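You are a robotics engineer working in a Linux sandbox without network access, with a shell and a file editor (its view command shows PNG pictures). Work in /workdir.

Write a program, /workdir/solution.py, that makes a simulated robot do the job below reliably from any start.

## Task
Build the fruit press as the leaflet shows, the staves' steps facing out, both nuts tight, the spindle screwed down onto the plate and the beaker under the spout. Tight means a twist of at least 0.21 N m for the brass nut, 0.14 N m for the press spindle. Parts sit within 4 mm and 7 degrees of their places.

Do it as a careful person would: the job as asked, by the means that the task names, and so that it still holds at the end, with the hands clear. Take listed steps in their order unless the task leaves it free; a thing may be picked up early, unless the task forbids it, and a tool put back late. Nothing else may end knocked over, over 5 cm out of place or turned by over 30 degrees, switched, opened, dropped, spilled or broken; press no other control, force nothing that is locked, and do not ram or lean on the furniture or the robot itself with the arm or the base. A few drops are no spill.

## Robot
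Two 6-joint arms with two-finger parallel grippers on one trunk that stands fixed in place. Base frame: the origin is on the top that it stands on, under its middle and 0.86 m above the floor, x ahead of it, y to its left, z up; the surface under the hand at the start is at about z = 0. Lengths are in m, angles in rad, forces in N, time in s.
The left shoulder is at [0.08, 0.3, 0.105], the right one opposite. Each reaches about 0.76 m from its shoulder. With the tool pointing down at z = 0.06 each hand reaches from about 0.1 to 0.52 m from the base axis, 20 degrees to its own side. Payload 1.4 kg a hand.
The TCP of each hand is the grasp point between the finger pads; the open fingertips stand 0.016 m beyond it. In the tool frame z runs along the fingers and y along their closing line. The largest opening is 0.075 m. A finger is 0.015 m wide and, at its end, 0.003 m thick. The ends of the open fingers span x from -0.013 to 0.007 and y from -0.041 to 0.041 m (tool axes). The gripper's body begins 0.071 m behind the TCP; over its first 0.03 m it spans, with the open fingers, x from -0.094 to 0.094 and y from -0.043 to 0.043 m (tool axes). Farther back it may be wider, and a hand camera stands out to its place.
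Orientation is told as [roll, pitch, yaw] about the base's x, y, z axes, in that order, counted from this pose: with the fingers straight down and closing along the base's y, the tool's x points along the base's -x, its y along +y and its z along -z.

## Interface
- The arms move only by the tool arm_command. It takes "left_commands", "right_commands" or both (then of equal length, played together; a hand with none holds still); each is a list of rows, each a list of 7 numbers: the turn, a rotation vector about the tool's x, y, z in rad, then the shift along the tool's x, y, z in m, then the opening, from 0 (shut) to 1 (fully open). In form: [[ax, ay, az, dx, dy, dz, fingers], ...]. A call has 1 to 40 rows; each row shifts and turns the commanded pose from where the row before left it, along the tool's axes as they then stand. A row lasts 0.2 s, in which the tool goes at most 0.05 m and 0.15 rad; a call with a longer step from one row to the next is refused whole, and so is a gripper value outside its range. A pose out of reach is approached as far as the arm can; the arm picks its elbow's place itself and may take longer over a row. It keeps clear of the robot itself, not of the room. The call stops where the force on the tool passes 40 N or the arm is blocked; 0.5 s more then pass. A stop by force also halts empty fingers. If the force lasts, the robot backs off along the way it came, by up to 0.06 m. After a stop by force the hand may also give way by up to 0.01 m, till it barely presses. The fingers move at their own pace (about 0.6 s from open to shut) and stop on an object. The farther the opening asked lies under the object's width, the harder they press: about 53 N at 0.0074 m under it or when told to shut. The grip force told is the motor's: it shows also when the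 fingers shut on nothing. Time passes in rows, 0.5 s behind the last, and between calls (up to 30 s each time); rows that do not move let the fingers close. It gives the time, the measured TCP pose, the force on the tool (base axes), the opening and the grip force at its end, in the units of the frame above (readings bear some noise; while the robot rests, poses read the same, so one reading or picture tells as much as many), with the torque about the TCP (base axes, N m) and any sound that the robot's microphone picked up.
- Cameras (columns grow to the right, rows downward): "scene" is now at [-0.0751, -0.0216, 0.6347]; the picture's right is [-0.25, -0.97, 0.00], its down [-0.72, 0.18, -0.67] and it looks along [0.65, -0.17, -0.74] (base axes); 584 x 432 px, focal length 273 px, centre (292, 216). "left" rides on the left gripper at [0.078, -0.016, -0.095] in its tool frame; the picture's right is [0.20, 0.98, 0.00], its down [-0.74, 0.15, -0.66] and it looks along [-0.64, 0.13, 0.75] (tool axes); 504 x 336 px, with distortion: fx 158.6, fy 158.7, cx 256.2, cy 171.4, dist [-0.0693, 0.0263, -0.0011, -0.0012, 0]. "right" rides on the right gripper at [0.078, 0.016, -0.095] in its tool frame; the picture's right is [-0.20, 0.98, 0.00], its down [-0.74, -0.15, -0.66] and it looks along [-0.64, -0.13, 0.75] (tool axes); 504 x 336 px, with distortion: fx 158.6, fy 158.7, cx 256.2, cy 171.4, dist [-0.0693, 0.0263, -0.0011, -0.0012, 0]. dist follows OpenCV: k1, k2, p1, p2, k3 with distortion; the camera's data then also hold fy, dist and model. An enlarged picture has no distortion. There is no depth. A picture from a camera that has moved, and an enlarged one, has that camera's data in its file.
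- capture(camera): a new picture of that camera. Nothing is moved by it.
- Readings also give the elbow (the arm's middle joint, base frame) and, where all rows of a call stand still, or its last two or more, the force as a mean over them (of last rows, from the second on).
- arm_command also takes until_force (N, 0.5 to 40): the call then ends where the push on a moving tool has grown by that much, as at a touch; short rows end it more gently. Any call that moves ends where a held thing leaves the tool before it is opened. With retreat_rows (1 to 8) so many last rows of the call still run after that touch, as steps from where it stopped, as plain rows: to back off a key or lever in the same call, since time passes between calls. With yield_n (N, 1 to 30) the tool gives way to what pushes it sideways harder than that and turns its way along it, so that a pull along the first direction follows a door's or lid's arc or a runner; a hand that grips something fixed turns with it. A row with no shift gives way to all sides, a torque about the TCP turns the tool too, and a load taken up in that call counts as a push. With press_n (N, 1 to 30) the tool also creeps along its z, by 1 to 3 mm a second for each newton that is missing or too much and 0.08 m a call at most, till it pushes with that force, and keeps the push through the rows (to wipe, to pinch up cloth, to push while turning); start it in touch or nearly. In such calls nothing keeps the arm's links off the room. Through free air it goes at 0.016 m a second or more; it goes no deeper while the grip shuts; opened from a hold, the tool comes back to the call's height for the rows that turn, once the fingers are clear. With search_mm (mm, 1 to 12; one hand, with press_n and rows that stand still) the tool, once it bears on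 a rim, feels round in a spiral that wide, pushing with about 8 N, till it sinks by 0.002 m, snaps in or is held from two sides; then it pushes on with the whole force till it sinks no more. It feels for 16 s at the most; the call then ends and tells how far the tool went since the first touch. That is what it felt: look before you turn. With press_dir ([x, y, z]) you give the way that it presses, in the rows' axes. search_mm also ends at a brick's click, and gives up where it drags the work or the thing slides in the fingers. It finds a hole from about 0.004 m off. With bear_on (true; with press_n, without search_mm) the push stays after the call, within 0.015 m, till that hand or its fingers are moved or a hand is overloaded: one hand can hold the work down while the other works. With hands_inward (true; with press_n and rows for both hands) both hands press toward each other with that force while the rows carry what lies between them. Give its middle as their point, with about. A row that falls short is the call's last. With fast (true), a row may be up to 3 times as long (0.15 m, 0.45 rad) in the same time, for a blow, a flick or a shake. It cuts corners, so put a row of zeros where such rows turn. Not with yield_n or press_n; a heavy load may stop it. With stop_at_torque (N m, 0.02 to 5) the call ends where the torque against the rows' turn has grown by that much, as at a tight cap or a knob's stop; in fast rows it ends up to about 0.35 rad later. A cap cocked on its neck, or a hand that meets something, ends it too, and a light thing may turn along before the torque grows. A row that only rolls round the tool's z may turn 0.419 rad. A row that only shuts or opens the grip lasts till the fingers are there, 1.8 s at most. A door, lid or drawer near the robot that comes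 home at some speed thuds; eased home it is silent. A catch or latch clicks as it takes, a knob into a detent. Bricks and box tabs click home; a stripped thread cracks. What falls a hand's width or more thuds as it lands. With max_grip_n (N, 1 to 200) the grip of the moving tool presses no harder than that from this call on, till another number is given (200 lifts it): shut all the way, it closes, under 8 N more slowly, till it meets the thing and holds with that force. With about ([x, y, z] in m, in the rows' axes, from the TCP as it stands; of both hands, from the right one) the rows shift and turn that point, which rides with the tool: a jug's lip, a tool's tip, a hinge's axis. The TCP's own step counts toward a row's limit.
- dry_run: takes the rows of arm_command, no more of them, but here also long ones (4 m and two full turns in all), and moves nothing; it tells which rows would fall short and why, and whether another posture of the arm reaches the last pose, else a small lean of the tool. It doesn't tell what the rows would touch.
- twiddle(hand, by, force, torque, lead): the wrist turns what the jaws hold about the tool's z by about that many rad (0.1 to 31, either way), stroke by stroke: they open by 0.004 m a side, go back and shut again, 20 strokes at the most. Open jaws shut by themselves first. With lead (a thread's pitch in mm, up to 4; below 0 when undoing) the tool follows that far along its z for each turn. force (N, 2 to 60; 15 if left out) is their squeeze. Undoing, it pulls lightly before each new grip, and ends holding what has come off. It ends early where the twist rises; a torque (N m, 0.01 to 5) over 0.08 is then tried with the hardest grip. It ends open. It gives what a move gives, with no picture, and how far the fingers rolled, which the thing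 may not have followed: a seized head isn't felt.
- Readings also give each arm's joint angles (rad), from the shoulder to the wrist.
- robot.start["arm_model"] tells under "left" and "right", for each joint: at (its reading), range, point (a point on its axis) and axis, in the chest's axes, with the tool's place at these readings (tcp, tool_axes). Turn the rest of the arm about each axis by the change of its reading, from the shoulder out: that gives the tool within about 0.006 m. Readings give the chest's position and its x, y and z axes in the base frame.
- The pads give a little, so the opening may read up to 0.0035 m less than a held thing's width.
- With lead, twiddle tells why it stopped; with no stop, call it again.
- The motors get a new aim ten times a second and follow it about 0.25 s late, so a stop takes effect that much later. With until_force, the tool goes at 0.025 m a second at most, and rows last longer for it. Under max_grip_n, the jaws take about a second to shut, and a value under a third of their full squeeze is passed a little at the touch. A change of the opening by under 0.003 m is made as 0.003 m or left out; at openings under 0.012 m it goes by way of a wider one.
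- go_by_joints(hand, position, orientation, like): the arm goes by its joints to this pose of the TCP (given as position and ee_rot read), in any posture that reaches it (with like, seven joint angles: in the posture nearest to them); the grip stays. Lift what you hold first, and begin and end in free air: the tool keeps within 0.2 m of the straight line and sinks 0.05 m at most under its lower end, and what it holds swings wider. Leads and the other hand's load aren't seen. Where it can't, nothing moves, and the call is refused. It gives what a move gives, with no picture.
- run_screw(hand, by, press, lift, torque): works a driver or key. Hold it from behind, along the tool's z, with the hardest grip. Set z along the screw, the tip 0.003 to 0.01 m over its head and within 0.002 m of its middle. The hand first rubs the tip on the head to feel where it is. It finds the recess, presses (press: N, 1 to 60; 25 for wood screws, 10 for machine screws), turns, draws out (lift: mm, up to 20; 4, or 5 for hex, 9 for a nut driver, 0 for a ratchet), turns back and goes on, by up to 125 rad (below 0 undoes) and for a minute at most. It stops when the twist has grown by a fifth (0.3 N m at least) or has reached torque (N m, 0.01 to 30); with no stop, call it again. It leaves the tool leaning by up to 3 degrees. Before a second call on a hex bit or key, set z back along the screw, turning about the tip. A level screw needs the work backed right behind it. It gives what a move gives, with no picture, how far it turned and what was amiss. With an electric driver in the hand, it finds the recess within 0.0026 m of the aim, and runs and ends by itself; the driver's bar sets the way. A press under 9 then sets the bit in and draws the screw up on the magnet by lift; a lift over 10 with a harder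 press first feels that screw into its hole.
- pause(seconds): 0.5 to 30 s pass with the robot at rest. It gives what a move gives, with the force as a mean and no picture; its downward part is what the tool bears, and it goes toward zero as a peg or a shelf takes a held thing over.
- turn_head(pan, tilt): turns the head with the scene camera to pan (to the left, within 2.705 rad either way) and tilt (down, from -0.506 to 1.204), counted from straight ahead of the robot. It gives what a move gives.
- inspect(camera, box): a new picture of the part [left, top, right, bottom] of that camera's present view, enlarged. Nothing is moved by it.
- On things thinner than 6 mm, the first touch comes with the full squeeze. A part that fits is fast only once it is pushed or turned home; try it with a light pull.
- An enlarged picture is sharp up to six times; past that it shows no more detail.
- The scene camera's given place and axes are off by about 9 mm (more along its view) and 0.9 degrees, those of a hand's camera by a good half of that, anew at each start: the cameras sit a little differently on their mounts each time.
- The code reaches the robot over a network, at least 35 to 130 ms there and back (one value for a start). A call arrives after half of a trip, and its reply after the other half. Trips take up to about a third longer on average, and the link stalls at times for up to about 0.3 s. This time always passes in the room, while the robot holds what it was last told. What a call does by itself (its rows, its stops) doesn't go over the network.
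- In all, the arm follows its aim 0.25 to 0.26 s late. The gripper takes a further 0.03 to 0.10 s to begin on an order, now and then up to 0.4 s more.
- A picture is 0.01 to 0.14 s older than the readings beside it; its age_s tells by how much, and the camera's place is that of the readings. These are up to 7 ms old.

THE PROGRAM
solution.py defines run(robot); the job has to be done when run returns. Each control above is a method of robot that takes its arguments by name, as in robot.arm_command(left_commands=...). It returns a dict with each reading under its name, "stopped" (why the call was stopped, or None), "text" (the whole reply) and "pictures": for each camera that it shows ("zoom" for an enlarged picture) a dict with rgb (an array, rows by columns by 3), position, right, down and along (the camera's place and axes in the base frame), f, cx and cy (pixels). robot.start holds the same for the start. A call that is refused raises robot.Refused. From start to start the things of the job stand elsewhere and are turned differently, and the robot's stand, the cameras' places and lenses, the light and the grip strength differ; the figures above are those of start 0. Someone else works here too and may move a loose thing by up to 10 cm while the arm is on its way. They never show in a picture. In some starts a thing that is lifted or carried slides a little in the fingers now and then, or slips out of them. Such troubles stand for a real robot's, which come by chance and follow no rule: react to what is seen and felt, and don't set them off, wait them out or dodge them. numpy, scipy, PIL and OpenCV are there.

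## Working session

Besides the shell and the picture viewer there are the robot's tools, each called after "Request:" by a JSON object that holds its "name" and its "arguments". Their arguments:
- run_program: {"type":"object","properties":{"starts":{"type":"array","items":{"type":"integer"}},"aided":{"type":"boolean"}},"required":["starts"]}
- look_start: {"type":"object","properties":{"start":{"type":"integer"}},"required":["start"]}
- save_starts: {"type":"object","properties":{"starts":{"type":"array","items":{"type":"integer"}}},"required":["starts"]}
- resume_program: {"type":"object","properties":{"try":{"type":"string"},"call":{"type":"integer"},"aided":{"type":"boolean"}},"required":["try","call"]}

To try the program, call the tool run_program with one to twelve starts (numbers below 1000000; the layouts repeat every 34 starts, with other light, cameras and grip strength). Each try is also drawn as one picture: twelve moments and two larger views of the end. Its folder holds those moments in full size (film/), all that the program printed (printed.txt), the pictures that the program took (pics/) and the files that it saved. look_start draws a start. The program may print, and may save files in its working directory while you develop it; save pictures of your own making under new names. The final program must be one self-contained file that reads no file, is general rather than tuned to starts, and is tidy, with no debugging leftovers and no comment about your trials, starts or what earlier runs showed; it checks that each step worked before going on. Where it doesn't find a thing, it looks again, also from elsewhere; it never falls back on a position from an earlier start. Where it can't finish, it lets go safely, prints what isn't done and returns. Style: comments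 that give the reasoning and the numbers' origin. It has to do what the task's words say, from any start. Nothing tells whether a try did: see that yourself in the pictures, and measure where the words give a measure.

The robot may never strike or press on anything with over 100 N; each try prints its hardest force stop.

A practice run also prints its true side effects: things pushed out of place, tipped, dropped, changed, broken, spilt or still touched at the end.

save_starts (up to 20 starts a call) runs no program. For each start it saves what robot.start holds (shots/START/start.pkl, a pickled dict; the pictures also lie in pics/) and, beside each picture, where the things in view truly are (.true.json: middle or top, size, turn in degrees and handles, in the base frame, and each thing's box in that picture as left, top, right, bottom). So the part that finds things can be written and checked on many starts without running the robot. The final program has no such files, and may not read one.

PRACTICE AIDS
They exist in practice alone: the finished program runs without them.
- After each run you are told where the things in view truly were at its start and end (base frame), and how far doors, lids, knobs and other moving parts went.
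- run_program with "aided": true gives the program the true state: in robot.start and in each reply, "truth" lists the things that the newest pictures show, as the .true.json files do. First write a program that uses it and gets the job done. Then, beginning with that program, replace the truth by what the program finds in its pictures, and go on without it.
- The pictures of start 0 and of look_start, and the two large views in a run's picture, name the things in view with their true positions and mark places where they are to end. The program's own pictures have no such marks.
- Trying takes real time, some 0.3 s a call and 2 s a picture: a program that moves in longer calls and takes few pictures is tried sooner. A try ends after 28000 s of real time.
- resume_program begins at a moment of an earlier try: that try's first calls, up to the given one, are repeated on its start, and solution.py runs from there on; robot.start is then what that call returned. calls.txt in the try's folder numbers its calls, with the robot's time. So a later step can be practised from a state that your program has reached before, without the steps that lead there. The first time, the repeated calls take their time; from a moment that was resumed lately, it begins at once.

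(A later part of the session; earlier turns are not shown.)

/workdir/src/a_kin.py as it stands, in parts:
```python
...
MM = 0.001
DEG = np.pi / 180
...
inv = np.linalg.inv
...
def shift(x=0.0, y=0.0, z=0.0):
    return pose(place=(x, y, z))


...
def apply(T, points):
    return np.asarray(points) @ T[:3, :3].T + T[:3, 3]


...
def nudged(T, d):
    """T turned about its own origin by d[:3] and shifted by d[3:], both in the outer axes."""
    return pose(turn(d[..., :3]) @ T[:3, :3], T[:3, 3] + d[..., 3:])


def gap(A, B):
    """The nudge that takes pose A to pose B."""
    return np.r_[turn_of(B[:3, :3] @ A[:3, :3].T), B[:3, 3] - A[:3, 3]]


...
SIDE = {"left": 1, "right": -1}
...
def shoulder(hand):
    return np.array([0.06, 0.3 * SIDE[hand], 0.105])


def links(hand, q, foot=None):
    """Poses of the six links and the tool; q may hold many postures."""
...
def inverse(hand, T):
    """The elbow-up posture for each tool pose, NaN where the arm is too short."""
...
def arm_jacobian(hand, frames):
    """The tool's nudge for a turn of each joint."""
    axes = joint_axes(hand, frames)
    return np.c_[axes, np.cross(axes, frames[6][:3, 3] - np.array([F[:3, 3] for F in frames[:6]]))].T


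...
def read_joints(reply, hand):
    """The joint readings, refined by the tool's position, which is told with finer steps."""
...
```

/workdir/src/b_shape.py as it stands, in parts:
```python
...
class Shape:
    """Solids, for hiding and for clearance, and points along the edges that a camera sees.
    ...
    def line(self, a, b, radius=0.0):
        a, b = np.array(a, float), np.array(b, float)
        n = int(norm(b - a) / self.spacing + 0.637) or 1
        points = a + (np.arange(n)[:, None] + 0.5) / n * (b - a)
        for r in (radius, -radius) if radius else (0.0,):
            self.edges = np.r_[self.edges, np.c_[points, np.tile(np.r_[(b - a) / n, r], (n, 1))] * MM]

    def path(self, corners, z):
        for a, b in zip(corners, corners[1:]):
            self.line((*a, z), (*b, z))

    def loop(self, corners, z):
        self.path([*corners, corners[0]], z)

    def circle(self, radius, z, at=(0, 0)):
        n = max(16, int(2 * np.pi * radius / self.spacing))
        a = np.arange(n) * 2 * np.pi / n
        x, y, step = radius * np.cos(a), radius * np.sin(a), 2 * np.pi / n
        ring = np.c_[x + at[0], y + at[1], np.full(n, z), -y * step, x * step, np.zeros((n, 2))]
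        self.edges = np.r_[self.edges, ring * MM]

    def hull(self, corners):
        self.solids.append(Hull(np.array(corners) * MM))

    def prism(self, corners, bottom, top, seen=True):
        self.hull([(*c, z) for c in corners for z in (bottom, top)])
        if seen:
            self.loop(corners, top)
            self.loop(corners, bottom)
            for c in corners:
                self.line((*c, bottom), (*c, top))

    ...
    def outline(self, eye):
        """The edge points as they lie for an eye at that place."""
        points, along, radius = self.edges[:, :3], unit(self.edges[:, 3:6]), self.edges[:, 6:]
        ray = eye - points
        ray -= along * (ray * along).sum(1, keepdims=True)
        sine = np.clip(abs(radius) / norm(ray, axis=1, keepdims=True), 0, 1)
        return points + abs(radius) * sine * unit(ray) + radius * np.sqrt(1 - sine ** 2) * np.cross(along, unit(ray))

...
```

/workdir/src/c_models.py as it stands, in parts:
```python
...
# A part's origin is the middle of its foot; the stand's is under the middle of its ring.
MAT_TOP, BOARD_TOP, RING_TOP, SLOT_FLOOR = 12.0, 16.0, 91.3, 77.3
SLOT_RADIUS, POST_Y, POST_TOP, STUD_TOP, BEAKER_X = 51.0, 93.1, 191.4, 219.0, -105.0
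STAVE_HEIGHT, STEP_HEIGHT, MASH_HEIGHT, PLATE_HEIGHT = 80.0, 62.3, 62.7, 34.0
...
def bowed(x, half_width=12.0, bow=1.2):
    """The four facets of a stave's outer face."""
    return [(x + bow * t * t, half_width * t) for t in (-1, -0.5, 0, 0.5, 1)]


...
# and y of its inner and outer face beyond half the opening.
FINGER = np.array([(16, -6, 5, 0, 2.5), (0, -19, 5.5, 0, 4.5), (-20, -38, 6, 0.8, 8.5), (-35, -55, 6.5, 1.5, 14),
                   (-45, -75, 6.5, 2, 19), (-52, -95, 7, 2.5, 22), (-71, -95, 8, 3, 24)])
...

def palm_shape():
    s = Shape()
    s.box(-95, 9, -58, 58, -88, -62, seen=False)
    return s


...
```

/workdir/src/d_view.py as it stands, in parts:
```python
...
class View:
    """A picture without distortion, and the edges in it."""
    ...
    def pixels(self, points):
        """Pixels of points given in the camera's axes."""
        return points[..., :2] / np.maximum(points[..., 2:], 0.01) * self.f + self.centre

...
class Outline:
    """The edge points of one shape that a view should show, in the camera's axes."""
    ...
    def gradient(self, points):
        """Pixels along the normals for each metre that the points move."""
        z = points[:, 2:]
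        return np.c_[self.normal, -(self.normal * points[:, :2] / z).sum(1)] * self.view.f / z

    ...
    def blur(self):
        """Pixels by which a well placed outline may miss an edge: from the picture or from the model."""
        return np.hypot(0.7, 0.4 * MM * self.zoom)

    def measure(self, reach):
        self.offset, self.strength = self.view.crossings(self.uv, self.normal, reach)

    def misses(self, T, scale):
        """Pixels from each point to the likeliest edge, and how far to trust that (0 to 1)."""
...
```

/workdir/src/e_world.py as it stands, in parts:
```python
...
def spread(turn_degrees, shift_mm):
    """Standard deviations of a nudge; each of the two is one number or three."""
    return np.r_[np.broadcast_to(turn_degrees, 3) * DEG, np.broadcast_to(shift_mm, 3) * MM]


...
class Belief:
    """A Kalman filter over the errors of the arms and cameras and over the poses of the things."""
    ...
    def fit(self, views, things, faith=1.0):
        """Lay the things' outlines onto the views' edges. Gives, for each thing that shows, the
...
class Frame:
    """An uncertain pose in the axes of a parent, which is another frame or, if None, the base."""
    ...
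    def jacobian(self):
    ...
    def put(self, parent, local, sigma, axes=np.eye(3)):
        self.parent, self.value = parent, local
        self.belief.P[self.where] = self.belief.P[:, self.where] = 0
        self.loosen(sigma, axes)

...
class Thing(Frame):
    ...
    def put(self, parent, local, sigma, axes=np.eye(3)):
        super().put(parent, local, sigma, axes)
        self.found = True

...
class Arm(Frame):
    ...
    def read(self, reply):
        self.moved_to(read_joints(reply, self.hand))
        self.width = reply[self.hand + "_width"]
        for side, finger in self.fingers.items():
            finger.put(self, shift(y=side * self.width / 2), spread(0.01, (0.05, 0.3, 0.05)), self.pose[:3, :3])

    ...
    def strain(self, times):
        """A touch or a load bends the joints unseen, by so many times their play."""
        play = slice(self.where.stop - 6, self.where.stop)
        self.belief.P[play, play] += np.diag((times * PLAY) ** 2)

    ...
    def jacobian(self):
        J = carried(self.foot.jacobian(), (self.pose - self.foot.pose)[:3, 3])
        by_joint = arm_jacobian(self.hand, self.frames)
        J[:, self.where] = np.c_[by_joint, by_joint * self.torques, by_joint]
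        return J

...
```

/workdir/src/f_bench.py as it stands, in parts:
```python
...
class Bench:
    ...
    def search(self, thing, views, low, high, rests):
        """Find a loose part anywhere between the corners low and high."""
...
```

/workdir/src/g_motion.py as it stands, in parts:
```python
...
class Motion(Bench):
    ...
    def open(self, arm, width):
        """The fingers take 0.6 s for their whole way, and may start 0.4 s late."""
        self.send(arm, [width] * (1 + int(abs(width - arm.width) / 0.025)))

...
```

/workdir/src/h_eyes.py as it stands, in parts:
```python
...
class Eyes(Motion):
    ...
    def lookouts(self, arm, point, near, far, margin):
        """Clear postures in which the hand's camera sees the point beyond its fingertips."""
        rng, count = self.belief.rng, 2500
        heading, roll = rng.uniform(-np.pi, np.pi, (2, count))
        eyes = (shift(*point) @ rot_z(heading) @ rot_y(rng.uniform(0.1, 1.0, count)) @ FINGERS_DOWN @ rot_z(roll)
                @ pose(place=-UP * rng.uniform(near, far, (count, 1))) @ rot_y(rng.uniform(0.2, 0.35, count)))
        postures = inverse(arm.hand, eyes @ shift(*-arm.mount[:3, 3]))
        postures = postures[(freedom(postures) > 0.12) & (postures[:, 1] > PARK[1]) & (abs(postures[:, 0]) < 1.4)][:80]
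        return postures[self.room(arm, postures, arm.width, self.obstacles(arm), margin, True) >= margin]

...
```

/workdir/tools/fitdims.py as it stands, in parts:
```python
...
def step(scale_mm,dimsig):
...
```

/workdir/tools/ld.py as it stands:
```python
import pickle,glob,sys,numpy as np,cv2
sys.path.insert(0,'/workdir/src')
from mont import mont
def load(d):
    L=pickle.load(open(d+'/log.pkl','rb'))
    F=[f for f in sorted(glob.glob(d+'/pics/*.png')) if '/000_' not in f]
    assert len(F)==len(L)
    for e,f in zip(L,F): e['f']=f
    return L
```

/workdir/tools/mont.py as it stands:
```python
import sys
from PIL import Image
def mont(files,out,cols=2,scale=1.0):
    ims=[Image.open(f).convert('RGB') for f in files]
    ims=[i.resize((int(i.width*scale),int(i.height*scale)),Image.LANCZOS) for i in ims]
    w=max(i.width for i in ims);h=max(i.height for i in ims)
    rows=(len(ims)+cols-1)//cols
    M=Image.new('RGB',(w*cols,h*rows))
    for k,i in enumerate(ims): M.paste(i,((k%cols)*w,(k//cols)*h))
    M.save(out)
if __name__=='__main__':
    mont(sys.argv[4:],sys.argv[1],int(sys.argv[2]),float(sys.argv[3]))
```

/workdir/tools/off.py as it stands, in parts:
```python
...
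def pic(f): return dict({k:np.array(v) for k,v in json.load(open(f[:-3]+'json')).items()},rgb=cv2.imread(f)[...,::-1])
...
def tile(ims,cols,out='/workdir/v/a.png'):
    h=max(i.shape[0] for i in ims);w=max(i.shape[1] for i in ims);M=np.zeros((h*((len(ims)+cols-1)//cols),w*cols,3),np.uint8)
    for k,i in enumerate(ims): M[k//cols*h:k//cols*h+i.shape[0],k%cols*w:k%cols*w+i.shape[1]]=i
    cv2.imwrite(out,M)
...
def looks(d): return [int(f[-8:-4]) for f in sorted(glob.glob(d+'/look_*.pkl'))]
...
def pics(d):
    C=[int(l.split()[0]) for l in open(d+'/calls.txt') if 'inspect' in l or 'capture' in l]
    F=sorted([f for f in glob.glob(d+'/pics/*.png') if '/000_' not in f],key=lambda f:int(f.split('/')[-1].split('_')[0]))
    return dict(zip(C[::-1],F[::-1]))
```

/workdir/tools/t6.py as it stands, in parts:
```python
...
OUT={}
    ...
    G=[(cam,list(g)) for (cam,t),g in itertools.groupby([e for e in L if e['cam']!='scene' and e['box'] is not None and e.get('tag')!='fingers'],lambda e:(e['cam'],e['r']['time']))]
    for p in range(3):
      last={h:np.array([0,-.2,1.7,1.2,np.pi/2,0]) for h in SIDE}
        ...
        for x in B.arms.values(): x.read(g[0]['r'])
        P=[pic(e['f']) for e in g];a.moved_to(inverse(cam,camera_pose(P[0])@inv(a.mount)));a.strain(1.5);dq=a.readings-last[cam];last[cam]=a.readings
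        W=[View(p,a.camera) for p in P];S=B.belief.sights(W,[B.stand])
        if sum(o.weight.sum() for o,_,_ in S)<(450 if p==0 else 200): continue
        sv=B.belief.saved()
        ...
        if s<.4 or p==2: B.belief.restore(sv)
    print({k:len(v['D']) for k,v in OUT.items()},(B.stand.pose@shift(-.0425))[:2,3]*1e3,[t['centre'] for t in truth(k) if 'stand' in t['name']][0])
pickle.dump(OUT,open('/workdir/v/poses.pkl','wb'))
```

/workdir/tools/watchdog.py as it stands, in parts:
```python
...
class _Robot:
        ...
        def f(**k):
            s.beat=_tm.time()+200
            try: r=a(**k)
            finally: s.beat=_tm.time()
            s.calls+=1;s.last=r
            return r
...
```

View /workdir/v/a.png

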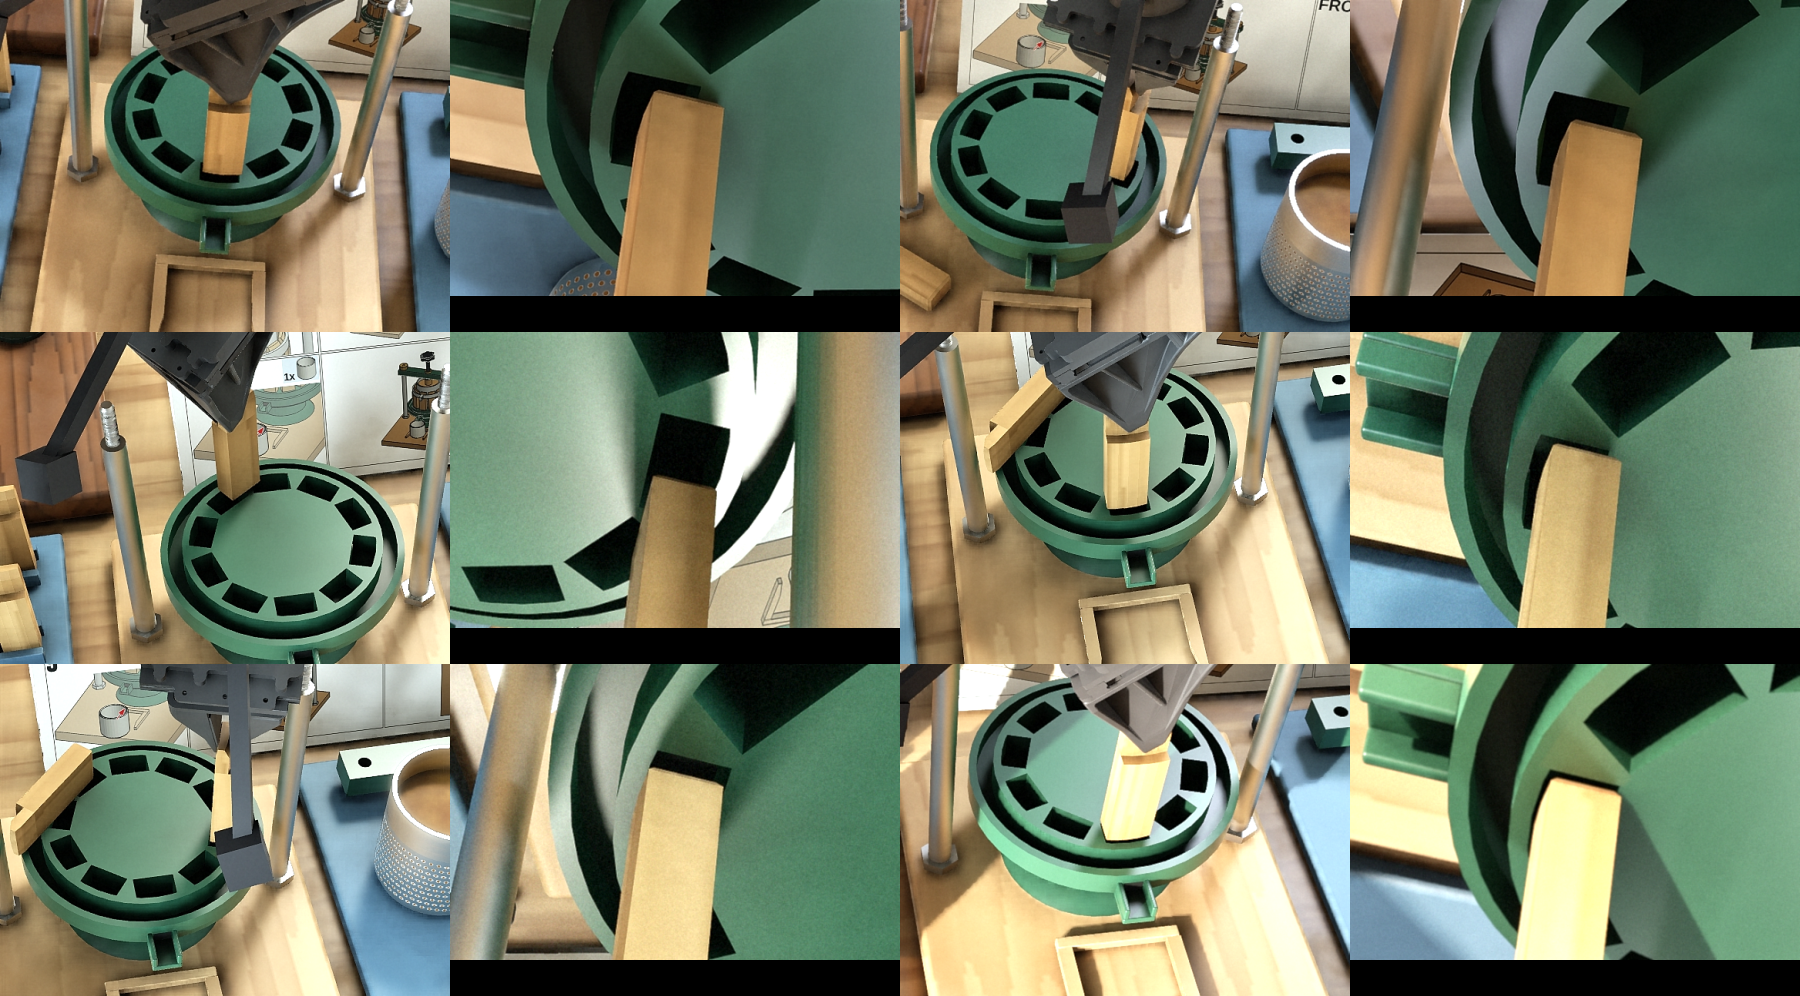

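```bash
cd /workdir/tools; cat > t9.py <<'E'
from off import *
import re
np.set_printoptions(precision=2)
for k in (3,4,5):
    d=f'/workdir/runs/010_start{k}';N=looks(d)
    for l in open(d+'/log.txt'):
        n=int(l.split()[0])
        if 'press_n' in l: break
        if 'until_force' in l:
            s=pickle.load(open(d+'/look_%04d.pkl'%min(m for m in N if m>n),'rb'))['frames'][0];q,aim=s['readings'][1],s['aim'][1]
            F,M=[eval(re.search(c+r' (\[.*?\])',l).group(1)) for c in 'FM'];tau=arm_jacobian('left',links('left',q)).T@np.r_[M,F];e=inverse('left',aim)-q
            print(k,n,F,e*1e3,-tau,-tau/e,l.split(']')[-1][:150].strip())
for k in (3,5):
    S=pickle.load(open(f'/workdir/runs/006_start{k}/steps.pkl','rb'))
    for h in SIDE:
        E=np.array([Q[h]-read_joints(r,h) for Q,r in S]);T=np.array([-arm_jacobian(h,links(h,read_joints(r,h))).T@np.r_[r[h+'_wrist_torque'],r[h+'_force']] for Q,r in S])
        print(k,h,(E*T).sum(0)/(E*E).sum(0),np.array([np.corrcoef(E[:,i],T[:,i])[0,1] for i in range(6)]),np.percentile(abs(T),90,axis=0))
E
OMP_NUM_THREADS=1 timeout 560 python t9.py | sed 's/  */ /g'
```

```text
3 64 [0.8, -0.3, 6.2] [ 2.33 31.5 24.12 -3.98 -3.87 -4.13] [ 0.22 2.43 1.97 0.5 -0.01 0.03] [ 96.24 77.17 81.88 -126.55 3.39 -6.6 ] 
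3 67 [0.7, -0.5, 1.5] [ 0.98 1.27 -1.67 0.1 1.9 2.33] [0.11 0.55 0.61 0.29 0.01 0.03] [ 115.67 433.45 -366.74 2789.41 2.85 12.52] w 7.9 54.3 stopped in row 6 (left hand): the force on the tool changed by as much as was asked; the commanded pose now lies on the row's line, as far
4 63 [2.1, -1.0, 4.6] [ -2.81 -0.17 17.69 -17.68 -8.59 -4.6 ] [ 0.15 1.62 1.89 0.84 -0.04 0.05] [ -51.64 -9339.27 106.81 -47.75 4.41 -11.36] 
4 66 [-0.4, -0.1, 6.6] [ -2.36 24.33 33.4 -24.36 -7.99 -4.5 ] [-0.11 2.63 2.15 0.49 0.1 -0.05] [ 48.2 107.9 64.42 -20.28 -12.99 10.53] 
5 67 [2.0, -2.5, 1.5] [ -0.55 -22.57 20.24 -21.27 -6.94 4.56] [ 0.06 0.48 0.91 0.81 -0.01 0.08] [-112.87 -21.16 44.75 -38.19 1.5 16.77] 
5 70 [1.3, -2.4, 2.6] [ -0.3 -18.08 27.12 -25.29 -6.35 4.52] [-0.17 1.06 1.23 0.77 0.11 0. ] [577.54 -58.59 45.48 -30.57 -16.75 0.47] 
3 left [ 11.11 -14.72 30.84 -13.9 -3.75 3.09] [ 0.27 -0.45 0.55 -0.32 -0.32 0.38] [0.38 0.5 0.85 0.57 0.15 0.09]
3 right [ 15.52 -17.03 41.28 -31.8 -2.24 1.66] [ 0.36 -0.57 0.78 -0.59 -0.15 0.2 ] [0.37 0.5 0.88 0.64 0.15 0.09]
5 left [ 16.75 -19.02 44.13 -29.84 -2.5 1.86] [ 0.36 -0.65 0.78 -0.58 -0.18 0.21] [0.36 0.49 0.87 0.64 0.14 0.09]
5 right [ 9.3 -21.33 38.47 -34.15 -1.66 1.18] [ 0.25 -0.74 0.74 -0.62 -0.17 0.18] [0.35 0.54 1.01 0.72 0.13 0.1 ]
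```

```bash
cd /workdir; grep -h -o "stopped in.*" runs/010_start*/log.txt | sort | uniq -c; for k in 3 5; do sed "s/left joints allow.*//; s/  */ /g" runs/010_start$k/log.txt | awk '$1>=46 && $1<=70' | grep -v " miss" | cut -c1-200 | grep -v " l [0-9]* at"; done; sed "s/left joints allow.*//; s/  */ /g" runs/010_start5/log.txt | awk '$1>=56 && $1<=73' | grep -v look | cut -c1-200
```

```text
      1 stopped in row 6 (left hand): the force on the tool changed by as much as was asked; the commanded pose now lies on the row's line, as far along as the tool got 
47 59/63/7 look sl stave 0.55/175 | 0.50 0.62 0.50 0.63 0.67 0.76 0.76 0.42 0.47 [-0.1 1. -0.4 -3.4 -1.4 2.5]
47 59/63/7 grip [-0. -0.5 0.1 -0.1 1. -1.9]
50 65/72/7 look sl stave 0.47/138 stand 0.64/1784 | [ 0.2 -0.2 0.3 0.2 1. -0. ] [-0.5 0.2 -0. -0.5 -5.1 -0.8]
55 68/78/7 look sl stave 0.46/127 stand 0.63/1720 | [ 0.2 0. 0.2 0.1 -0. -0.1] [-0.3 0.1 -0.1 -0.3 -2.5 0. ]
60 70/83/7 look sl stave 0.47/127 stand 0.63/1681 | [ 0.2 -0.2 -0.1 0.2 0.9 -0.4] [-0.2 -0.2 -0.3 0.8 -1.3 0.8]
63 71/87/7 MARK above
64 73/89/7 l 4 {'until_force': 8} at [322.8 -53.5 175.3] lead [ 2.1 1.9 -0.5 -2. 0.2 -21.2] F [0.8, -0.3, 6.2] M [0.23, 0.05, 0.01] w 7.9 53.9 
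66 73/91/8 look sl stave 0.53/137 stand 0.77/1725 | [ 0.8 -0.5 0.5 0.7 0.9 -0.4] [ 0.1 0.3 -0.3 -5.3 0.3 0.4]
67 75/94/8 l 6 {'until_force': 8} at [325.5 -53.3 175.7] lead [-0.1 -0. 0.1 0. 0. -0. ] F [0.7, -0.5, 1.5] M [0.02, 0.03, -0.01] w 7.9 54.3 stopped in row 6 (left hand): the force on the tool changed 
69 75/95/8 look sl stave 0.55/138 stand 0.77/1728 | [ 0.9 0. 0.2 -0.1 1.1 -0.1] [-0.1 -0.1 -0. -0.4 -0.4 1.4]
70 93/124/8 l 5 {'press_n': 10, 'search_mm': 3} at [323.3 -53. 173.3] lead [ 4.4 1.8 0.8 0. -0. 0. ] F [-1.7, 1.7, 7.5] M [0.19, 0.14, 0.03] w 7.9 54.2 
46 51/56/7 look l stave 0.40/69 | 0.65 0.53 0.21 0.76 0.49 [-0.1 -0.1 0.1 -0.5 -0.1 -0.8]
50 53/60/7 look sl stave 0.53/162 | 0.65 0.67 0.75 0.60 0.60 0.72 0.62 [-0.7 0.8 -0.6 -0.2 -1.1 0.3]
50 53/60/7 grip [ 0.3 -1.2 0.5 -0.4 -0.3 3.3]
53 58/68/7 look sl stave 0.49/180 stand 0.76/1767 | [ 0.3 -0.2 -0.1 0.4 0.5 0. ] [-0.2 0.1 -0.2 -1.3 -2.2 0.2]
58 61/72/7 look sl stave 0.48/177 stand 0.75/1731 | [ 0.1 -0.4 -0.2 0.5 0.1 -0. ] [-0.2 0.1 -0. -0.5 -0.7 0.9]
63 63/76/7 look sl stave 0.53/177 stand 0.73/1763 | [ 0.1 -0.4 -0. 0.5 -0.1 0. ] [-0. 0. -0. 0. -0.1 0. ]
66 64/79/7 MARK above
67 66/81/7 l 4 {'until_force': 8} at [ 363.2 -112.1 169.8] lead [-1.2 -0.5 0. -1.1 -0.4 6.5] F [2.0, -2.5, 1.5] M [0.04, 0.02, -0.01] w 7.7 50.3 
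69 66/83/8 look sl stave 0.56/177 stand 0.73/1756 | [-0.2 -0.5 0. 0.4 -0.1 0.1] [-0.1 0. -0.1 -0.3 -0.5 0.1]
70 68/85/8 l 6 {'until_force': 8} at [ 362.9 -111.7 158.3] lead [-0.9 -0.2 0. -1. -0.7 2. ] F [1.3, -2.4, 2.6] M [0.05, 0.06, 0.02] w 7.7 50.2 
56 61/71/7 l 1 at [ 364.1 -112. 178.6] lead [-1. -0.6 0. -1.2 -0.5 8.5] F [3.1, -3.3, 1.6] M [0.03, -0.04, 0.01] w 7.7 49.9 
56 61/71/7 miss [-0.6 -0.5 -0.2 0.3 -0.2 -4.2]
58 61/72/7 miss [-0.9 0. -0.1 -0.4 -0.8 -3.4]
59 62/73/7 l 1 at [ 364.5 -111.9 177.8] lead [-1.3 -0.6 0. -1.5 -0.7 8.9] F [-0.3, 0.5, -1.5] M [0.02, 0.02, -0.02] w 7.7 50.2 
59 62/73/7 miss [-0.9 -0. -0. -0.6 -0.7 -3.4]
60 62/74/7 l 1 at [ 363.7 -112.5 179.3] lead [-1.1 -0.4 0. -1.3 -0.4 6.6] F [3.3, -3.3, 1.1] M [0.04, 0.02, 0.0] w 7.7 49.7 
60 62/74/7 miss [-0.4 0.2 0. -0.1 0.5 -4.8]
61 63/75/7 l 1 at [ 364.3 -111.7 175. ] lead [-1.3 -0.4 0. -2. -0.7 7.2] F [4.5, -3.3, 3.2] M [0.08, 0.02, -0.01] w 7.7 50.0 
61 63/75/7 miss [-0.4 0.1 0. -0.6 -0.2 -0.5]
63 63/77/7 miss [-0.7 0.5 -0. -0.7 -0.3 -0.1]
66 64/79/7 MARK above
67 66/81/7 l 4 {'until_force': 8} at [ 363.2 -112.1 169.8] lead [-1.2 -0.5 0. -1.1 -0.4 6.5] F [2.0, -2.5, 1.5] M [0.04, 0.02, -0.01] w 7.7 50.3 
67 66/81/7 miss [-0.4 0.4 0. 0. 0.5 4.6]
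69 66/83/8 miss [-0.4 1. -0.1 -0.3 -0.2 4.9]
70 68/85/8 l 6 {'until_force': 8} at [ 362.9 -111.7 158.3] lead [-0.9 -0.2 0. -1. -0.7 2. ] F [1.3, -2.4, 2.6] M [0.05, 0.06, 0.02] w 7.7 50.2 
70 68/85/8 miss [ 0.1 1.2 -0. -0.5 0.6 16. ]
72 68/87/8 miss [-0.1 1.3 0. -0.6 0.3 16.1]
72 68/87/8 grip [ 0. 0.3 0.8 -0.2 -0.1 3.3]
73 69/88/8 l 1 at [ 362.7 -111.6 156.4] lead [-0.7 -0.3 0.1 -0.7 -0.7 4.1] F [1.7, -1.9, 1.4] M [0.0, 0.02, 0.0] w 15.7 0.0 
```

```bash
cd /workdir; sed -i 's/12.0, 16.0, 91.3, 77.3/12.0, 16.0, 91.3, 75.2/' src/c_models.py; sed -i 's/postures = inverse(arm.hand, eyes @/postures = arm.posture_for(eyes @/' src/h_eyes.py; cd tools; python - <<'E'
s=open('t6.py').read()
s=s.replace("for p in range(3):","for p in range(2):").replace("a.strain(1.5);","").replace("if p==0 else 200","if p==0 else 60")
s=s.replace("    print({k:len(v['D']) for k,v in OUT.items()},","""    for h,a in B.arms.items(): OUT[k,h]=a.camera.value,B.belief.P[a.camera.where,a.camera.where];print('{',h,gap(a.mount,a.camera.value)*U,np.sqrt(np.diag(OUT[k,h][1]))*U,gap(shift(*shoulder(h)),a.foot.value)*U,a.value[:6]/DEG)
    print('{',""").replace('poses.pkl','mounts.pkl')
open('t10.py','w').write(s)
E
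OMP_NUM_THREADS=1 timeout 560 python t10.py | sed 's/np.float64//; s/  */ /g' | grep '{'
cat > t11.py <<'E'
from off import *
from ld import load
M=pickle.load(open('/workdir/v/mounts.pkl','rb'));IM=[]
for k,h,i in ((3,'left',0),(3,'left',1),(5,'right',2),(3,'right',3)):
    e=[e for e in load(f'/workdir/runs/006_start{k}') if e['tag']=='fingers' and e['cam']==h][i];v=View(pic(e['f']),None);w=e['r'][h+'_width']*1e3
    for side in (1,-1):
        P=lambda x,y,z:v.pixels(apply(inv(M[k,h][0]),np.array([x,side*(w/2+y),z])*MM))
        c=P(5,1,16)+[-45,-18];s=5;im=cv2.warpAffine((v.rgb[...,::-1]/255)**.6*255,np.array([[s,0,-c[0]*s],[0,s,-c[1]*s]]),(450,500),flags=cv2.INTER_CUBIC).clip(0,255).astype('u1')
        for z,x0,x1,y0,y1 in FINGER[:4]:
            for x,col in((x1,(0,0,255)),(x0,(0,255,0))):
                for y in(y0,y1): cv2.circle(im,tuple(np.rint((P(x,y,z)-c)*s).astype(int)),2,col,-1)
        IM.append(im)
tile(IM,4)
E
OMP_NUM_THREADS=1 timeout 560 python t11.py
```

```text
{ left [-0.2 0. -0.1 -1.8 0.1 4.8] [0. 0. 0.5 0.2 1.1 0.2] [-0.1 -1.2 0. 11.1 -4.4 -2.2] [ 0.3 0.4 -0.1 2.1 0.4 0.8]
{ right [-0.6 1. 0.1 3.8 2.8 -0.2] [0. 0. 0.5 0.2 1.2 0.2] [-0.1 -1.1 0. 3.6 -7.4 -0.6] [-0.3 0.4 -0. 0.4 -0.5 0.8]
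{ [338.7 8.7] [0.337, 0.016, 0.11]
{ left [-0. 0.2 0.4 3.8 -2.5 -1.4] [0. 0. 0.5 0.2 1.2 0.2] [ 0.1 -1.5 -0. 0.3 1.9 0.1] [-0.6 0.5 0.1 -1.2 -1.7 -2.7]
{ right [-0. 0. 0.1 -3.7 0.1 -2.7] [0. 0. 0.5 0.2 1.1 0.2] [-0.1 -1.1 0. -1.4 -0.5 1.8] [ 0.1 0.2 0.3 -2.2 -0.6 0.9]
{ [311.7 11.1] [0.308, 0.009, 0.11]
{ left [-1. 0.2 0. 8.7 -5.2 -3.7] [0. 0. 0.5 0.2 1.2 0.2] [-0.1 -1.7 0. -2.1 1.7 2.2] [ 0.9 0.9 0.8 -1.8 0.2 0.1]
{ right [-0. 0. -0. -8.3 -0.4 2.9] [0. 0. 0.5 0.2 1.1 0.2] [-0.2 -1.1 0. 7.8 0.7 -2.9] [-1. 0.3 -0.2 3. -0.7 -0.6]
{ [347.4 -4. ] [0.348, -0.002, 0.11]
{ left [ 0.1 0.6 0.1 10.3 -3. -8.9] [0. 0. 0.5 0.2 1.1 0.3] [ 0.3 -1.1 -0. 7.7 -1.8 -3. ] [-1.2 0. 0.2 3.3 -2.2 -1.7]
{ right [ 0.2 0.1 0.5 -2. -2.8 2. ] [0. 0. 0.5 0.2 1.2 0.5] [-0. -0.7 0. -2.1 -2.9 0.6] [ 0.2 -0.3 0.5 0.1 0.1 3.1]
{ [332.3 -59.6] [0.339, -0.06, 0.11]
{ left [ 0.5 0.2 -0.1 2. -1.7 -2. ] [0.1 0.1 0.5 0.4 1.2 0.9] [ 0.1 -0.7 -0. 1.9 0.1 -0.1] [ 0.3 0.1 -0.3 1.3 -0.2 1.4]
{ right [ 0.6 -0.5 0.4 1.1 -3. 4.6] [0. 0. 0.5 0.2 1.2 0.4] [ 0.7 -0.8 -0. 12.3 -2.8 -4.5] [-0.7 -0.1 0.2 4.4 0.1 1.7]
{ [ 367.3 -119.3] [0.373, -0.115, 0.11]
```

View /workdir/v/a.png

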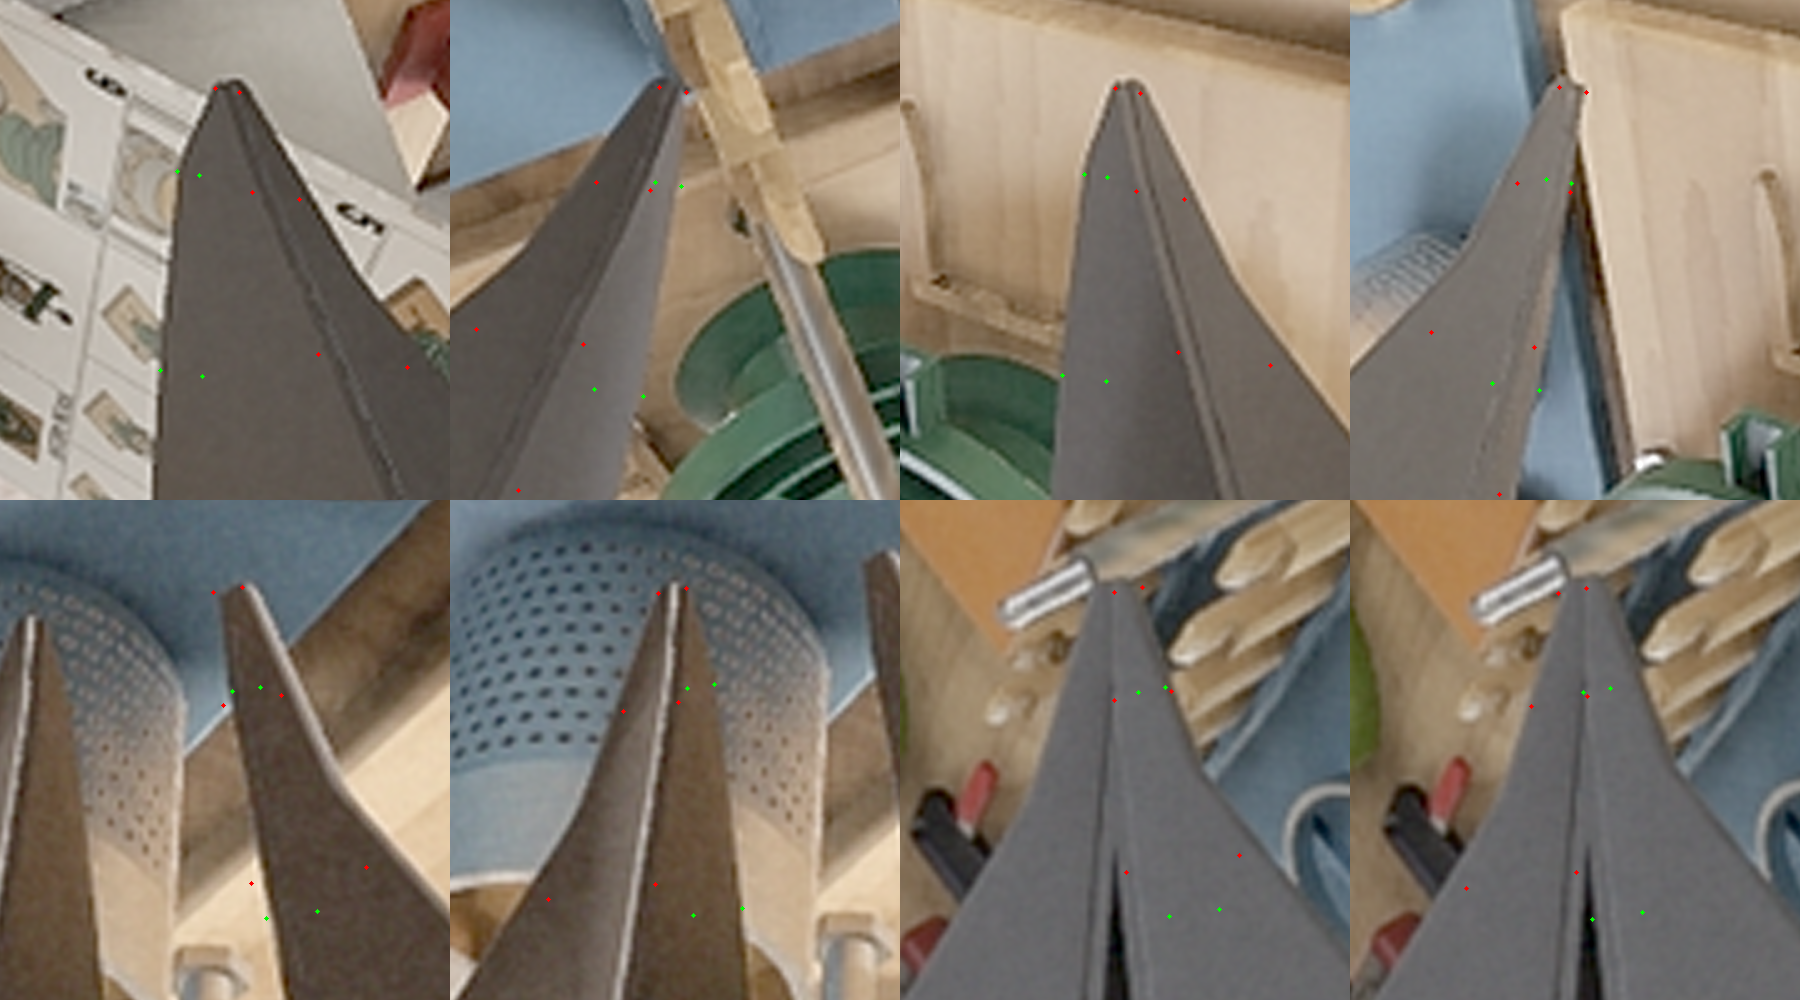

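```bash
cd /workdir/tools; cat > dims.py <<'E'
from off import *
def dims(make,p0,samples,rounds=7,sd=1.0,apart=2.2,scales=(4,3,2.2,1.6,1.3,1,1,1,1,1)):
    """samples: dicts views,T,sigma,[args],[blockers]; poses are refined too."""
    names=list(p0);p=np.array([p0[n] for n in names],float);start=p.copy()
    for s in samples: s.setdefault('T0',s['T'])
    for scale in scales[:rounds]:
        cache={};H=np.eye(len(p))/sd**2;g=(start-p)/sd**2;sup=[]
        for s in samples:
            a=s.get('args',())
            if a not in cache: cache[a]=[make(*a,**dict(zip(names,p+d))) for d in np.r_[[0*p],np.eye(len(p))*1e-4]]
            sh,*var=cache[a];A=np.zeros((6+len(p),)*2);b=np.zeros(6+len(p));A[:6,:6]=np.diag(s['sigma']**-2.);b[:6]=A[:6,:6]@gap(s['T'],s['T0']);W=L=0
            for v in s['views']:
                o=Outline(v,sh,s['T'],([(sh,s['T'])] if sh.solids else [])+s.get('blockers',[]),apart)
                if len(o.index)<3: continue
                o.measure(int(8*o.blur()+1));m,t=o.misses(s['T'],scale*o.blur());w=t*o.weight;W+=w.sum();L+=o.weight.sum();w=w/(1+w.sum()/60)/(.5*o.blur())**2;eye=inv(s['T'])[:3,3];G=o.gradient(o.points)@s['T'][:3,:3]
                J=np.c_[o.jacobian(s['T']),np.array([((x.outline(eye)[o.index]-o.local)*G).sum(1)/1e-4 if len(x.edges)==len(sh.edges) else 0*m for x in var]).T];A+=J.T@(J*w[:,None]);b+=J.T@(w*m)
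            K=inv(A[:6,:6]);H+=A[6:,6:]-A[6:,:6]@K@A[:6,6:];g+=b[6:]-A[6:,:6]@K@b[:6];s['lin']=K@b[:6],K@A[:6,6:];s['support']=W/max(L,1);sup.append(s['support'])
        d=np.linalg.solve(H,g);p+=d
        for s in samples: s['T']=nudged(s['T'],s['lin'][0]-s['lin'][1]@d)
    print('support %.2f'%np.mean(sup),' '.join('%s=%.2f(%.2f)'%x for x in zip(names,p,np.sqrt(np.diag(inv(H))))))
    return dict(zip(names,p))
def show(sh,v,T,s=2,gamma=.7,blockers=[]):
    im=cv2.resize(((v.rgb[...,::-1]/255)**gamma*255).astype('u1'),None,fx=s,fy=s,interpolation=cv2.INTER_CUBIC)
    for u in (Outline(v,sh,T,([(sh,T)] if sh.solids else [])+blockers,0).uv+.5)*s-.5: cv2.circle(im,tuple(np.rint(u*8).astype(int)),7,(0,0,255),-1,cv2.LINE_AA,3)
    return im
E
cat > t11.py <<'E'
from dims import *
from ld import load
M=pickle.load(open('/workdir/v/mounts.pkl','rb'));S=[]
def finger(side,x,xk,ya,yb,yc,zt,xa,xb,yi):
    s=Shape(1.0)
    s.line((x,side*ya,15),(xk,side*yb,-8));s.line((xk,side*(yb+1.9),-13),(xk,side*yc,-30));s.line((x,side*.5,zt),(x,side*1.8,zt))
    s.line((xa,side*yi,14),(xb,side*yi,-5))
    s.hull([(X,side*Y,Z) for X,Z in((3,14),(-3,14),(3,-30),(-35,-30)) for Y in(.6,1.2)])
    return s
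for k in (3,5,4,10,14):
  L=load(f"/workdir/runs/{'006' if k in(3,5) else '004'}_start{k}")
  for h in SIDE:
    for e in [e for e in L if e['cam']==h and (e.get('tag')=='fingers' if k in(3,5) else e['box']==[0,0,504,336])][:12]:
        v=View(pic(e['f']),None)
        for side in(1,-1): S.append(dict(views=[v],T=inv(M[k,h][0])@shift(y=side*e['r'][h+'_width']/2),sigma=spread(.1,.3),args=(side,),key=(k,h)))
p=dims(finger,dict(x=4.5,xk=5,ya=2.4,yb=6.2,yc=16,zt=16.5,xa=-7,xb=-22,yi=0),S,9,3)
for key in M: print(key,np.mean([(inv(s['T0'])@s['T'])[:3,3]*1e3 for s in S if s['key']==key],0),end=' ')
IM=[]
for i in (0,2,28,30):
    im=np.minimum(*[show(finger(*S[j]['args'],**p),S[j]['views'][0],S[j]['T'],2,.5) for j in(i,i+1)])
    for j in(i,i+1):
        for z,x0,x1,y0,y1 in FINGER: cv2.circle(im,tuple(np.rint(S[j]['views'][0].pixels(apply(S[j]['T'],np.array([x1,S[j]['args'][0]*y1,z])*MM))*2).astype(int)),3,(0,255,0),-1)
    IM.append(im[60:520])
tile(IM,2)
E
OMP_NUM_THREADS=1 timeout 560 python t11.py
```

```text
support 0.77 x=5.58(0.09) xk=5.46(0.07) ya=3.09(0.06) yb=6.94(0.06) yc=15.64(0.07) zt=16.36(0.16) xa=-8.22(0.21) xb=-23.52(0.21) yi=0.12(0.04)
(4, 'left') [-0.1 -0.  -0.1] (4, 'right') [-0.  0. -0.] (10, 'left') [ 0.1  0.3 -0. ] (10, 'right') [ 0.1  0.2 -0. ] (14, 'left') [-0.1  0.1 -0.1] (14, 'right') [0.1 0.1 0.1] (3, 'left') [ 0.1 -0.1  0. ] (3, 'right') [0.1 0.  0.1] (5, 'left') [-0.1  0.1 -0.1] (5, 'right') [-0.2  0.1 -0.2] 
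```

View /workdir/v/a.png

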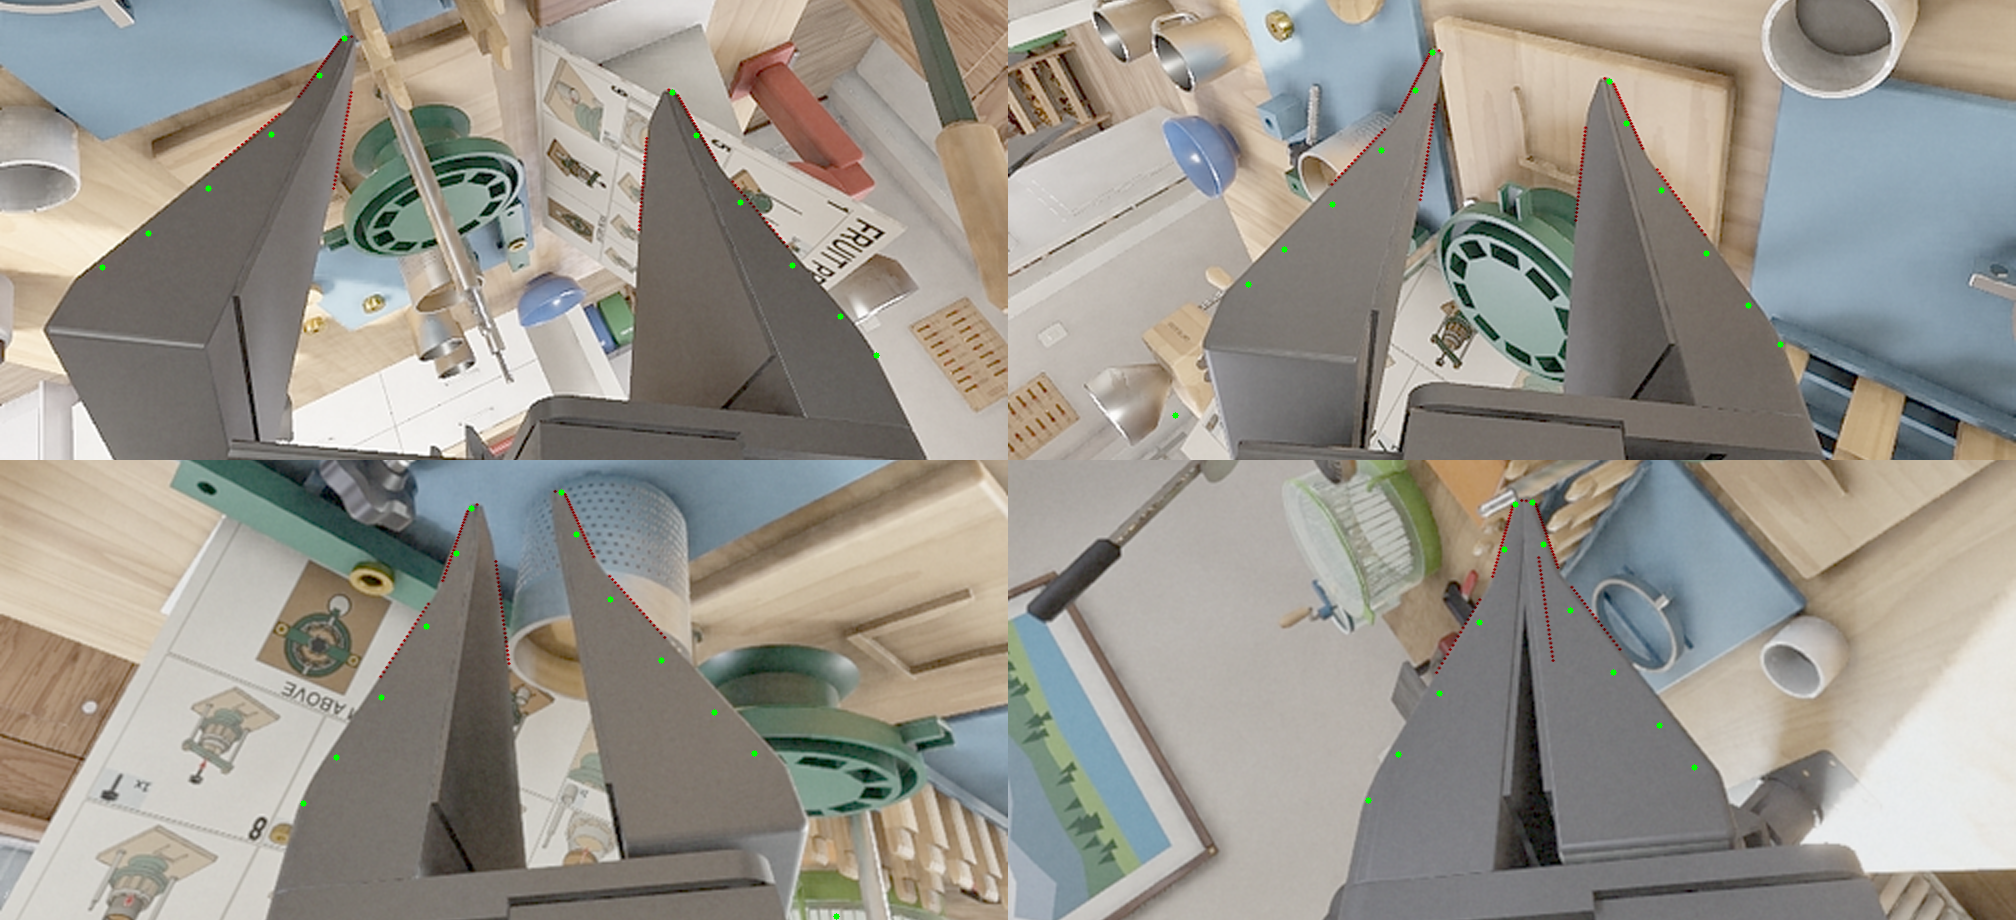

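```bash
cd /workdir; python - <<'E'
p='src/c_models.py';s=open(p).read()
a=s.index("FINGER = np.array");b=s.index("def palm_shape")
s=s[:a]+'''FINGER = np.array([(16, -6.5, 5.5, 0, 2.8), (0, -19.5, 5.5, 0, 5.5), (-10, -28, 5.5, 0.3, 7.3), (-35, -55, 6, 1.5, 17.6),
                   (-45, -75, 6.5, 2, 21.5), (-52, -95, 7, 2.5, 24), (-71, -95, 8, 3, 24)])


def finger_shape(side):
    s = Shape(1.0)
    for a, b in zip(FINGER, FINGER[1:]):
        s.hull([(x, side * y, z) for z, x0, x1, y0, y1 in (a, b) for x in (x0, x1) for y in (y0, y1)])
    for a, b in (((5.6, 3.1, 15), (5.5, 6.95, -8)), ((5.5, 8.85, -13), (5.5, 15.65, -30)),
                 ((5.6, 0.5, 16.35), (5.6, 1.8, 16.35)), ((-8.2, 0, 14), (-23.3, 0, -5))):
        s.line(np.multiply(a, (1, side, 1)), np.multiply(b, (1, side, 1)))
    return s


'''+s[b:]
open(p,'w').write(s)
E
cd tools; cat > t12.py <<'E'
from dims import *
def stave(xi,xo,w,bo,xs,z0,zt,tp,c,ci,zc):
    s=Shape(1.5);inner=[(xi,w),(xi,-w)];outer=bowed(xo,w,bo);step=bowed(xs,w,bo);low=bowed(xo+tp,w,bo);sole=[(xi-ci,w-c),(xi-ci,c-w)]+bowed(xo+tp+.6,w-c,bo)
    s.hull([(*p,z) for p in inner+outer for z in(zt,STEP_HEIGHT)]+[(*p,z0+zc) for p in inner+low]+[(*p,z0) for p in sole]);s.prism(inner+step,20,78,False)
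    s.path([step[0]]+outer+[step[-1]],STEP_HEIGHT);s.loop(sole,z0)
    for k in(0,-1): s.line((*inner[k],z0+zc),(*inner[k],62));s.line((*outer[k],zt),(*outer[k],STEP_HEIGHT));s.line((*low[k],z0+zc),(*outer[k],zt))
    for k in(1,2,3): s.line((*outer[k],zt),(*outer[k],STEP_HEIGHT));s.line((*low[k],z0+zc),(*outer[k],zt))
    return s
p0=dict(xi=7.4,xo=-7.4,w=11.9,bo=1.2,xs=-1.3,z0=0,zt=8,tp=1.4,c=.7,ci=.7,zc=.8);S=[]
for k in (3,4,5):
    d=f'/workdir/runs/010_start{k}';above=[int(l.split()[0]) for l in open(d+'/log.txt') if 'MARK above' in l]
    for n in above:
        s=pickle.load(open(d+'/state_%d.pkl'%n,'rb'))['frames']
        if s[0]['width'][1]<.005: continue
        T=inv(s[1]['value'][1])@s[s[0]['held'][1]]['value'][1];V=[View(pic(pics(d)[c]),None) for c in (n-3,n-1)]
        B=Belief();cam=Frame(B,None,np.eye(4),np.zeros(6));t=Thing(B,'s',stave(**p0));t.put(None,T,spread(1.5,3))
        for v in V: v.camera=cam
        print(k,n,B.fit(V,[t])[t]);S.append(dict(views=V,T=t.pose,sigma=spread(1,2)))
p=dims(stave,p0,S,8,1)
tile([show(stave(**p),v,s['T'],2)[:,250:750] for s in (S[0],S[3],S[4],S[5]) for v in s['views']],4)
E
OMP_NUM_THREADS=1 timeout 560 python t12.py | sed 's/np.float64//g'
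```

```text
3 63 ((0.7109370727122357), (213.72689725688804))
3 104 ((0.7928051582797702), (177.01929988533624))
4 62 ((0.5546419735541006), (160.30847893617528))
4 103 ((0.624368161458225), (200.4918765966138))
4 141 ((0.8194822959037229), (212.8634539878975))
5 66 ((0.5443611093632877), (208.23541490660503))
5 104 ((0.4684565619077846), (198.3885774039524))
support 0.67 xi=7.60(0.52) xo=-7.49(0.52) w=11.34(0.25) bo=1.25(0.05) xs=-1.30(1.00) z0=-0.29(0.73) zt=7.95(0.99) tp=0.09(0.08) c=0.59(0.69) ci=0.70(1.00) zc=0.78(1.00)
```

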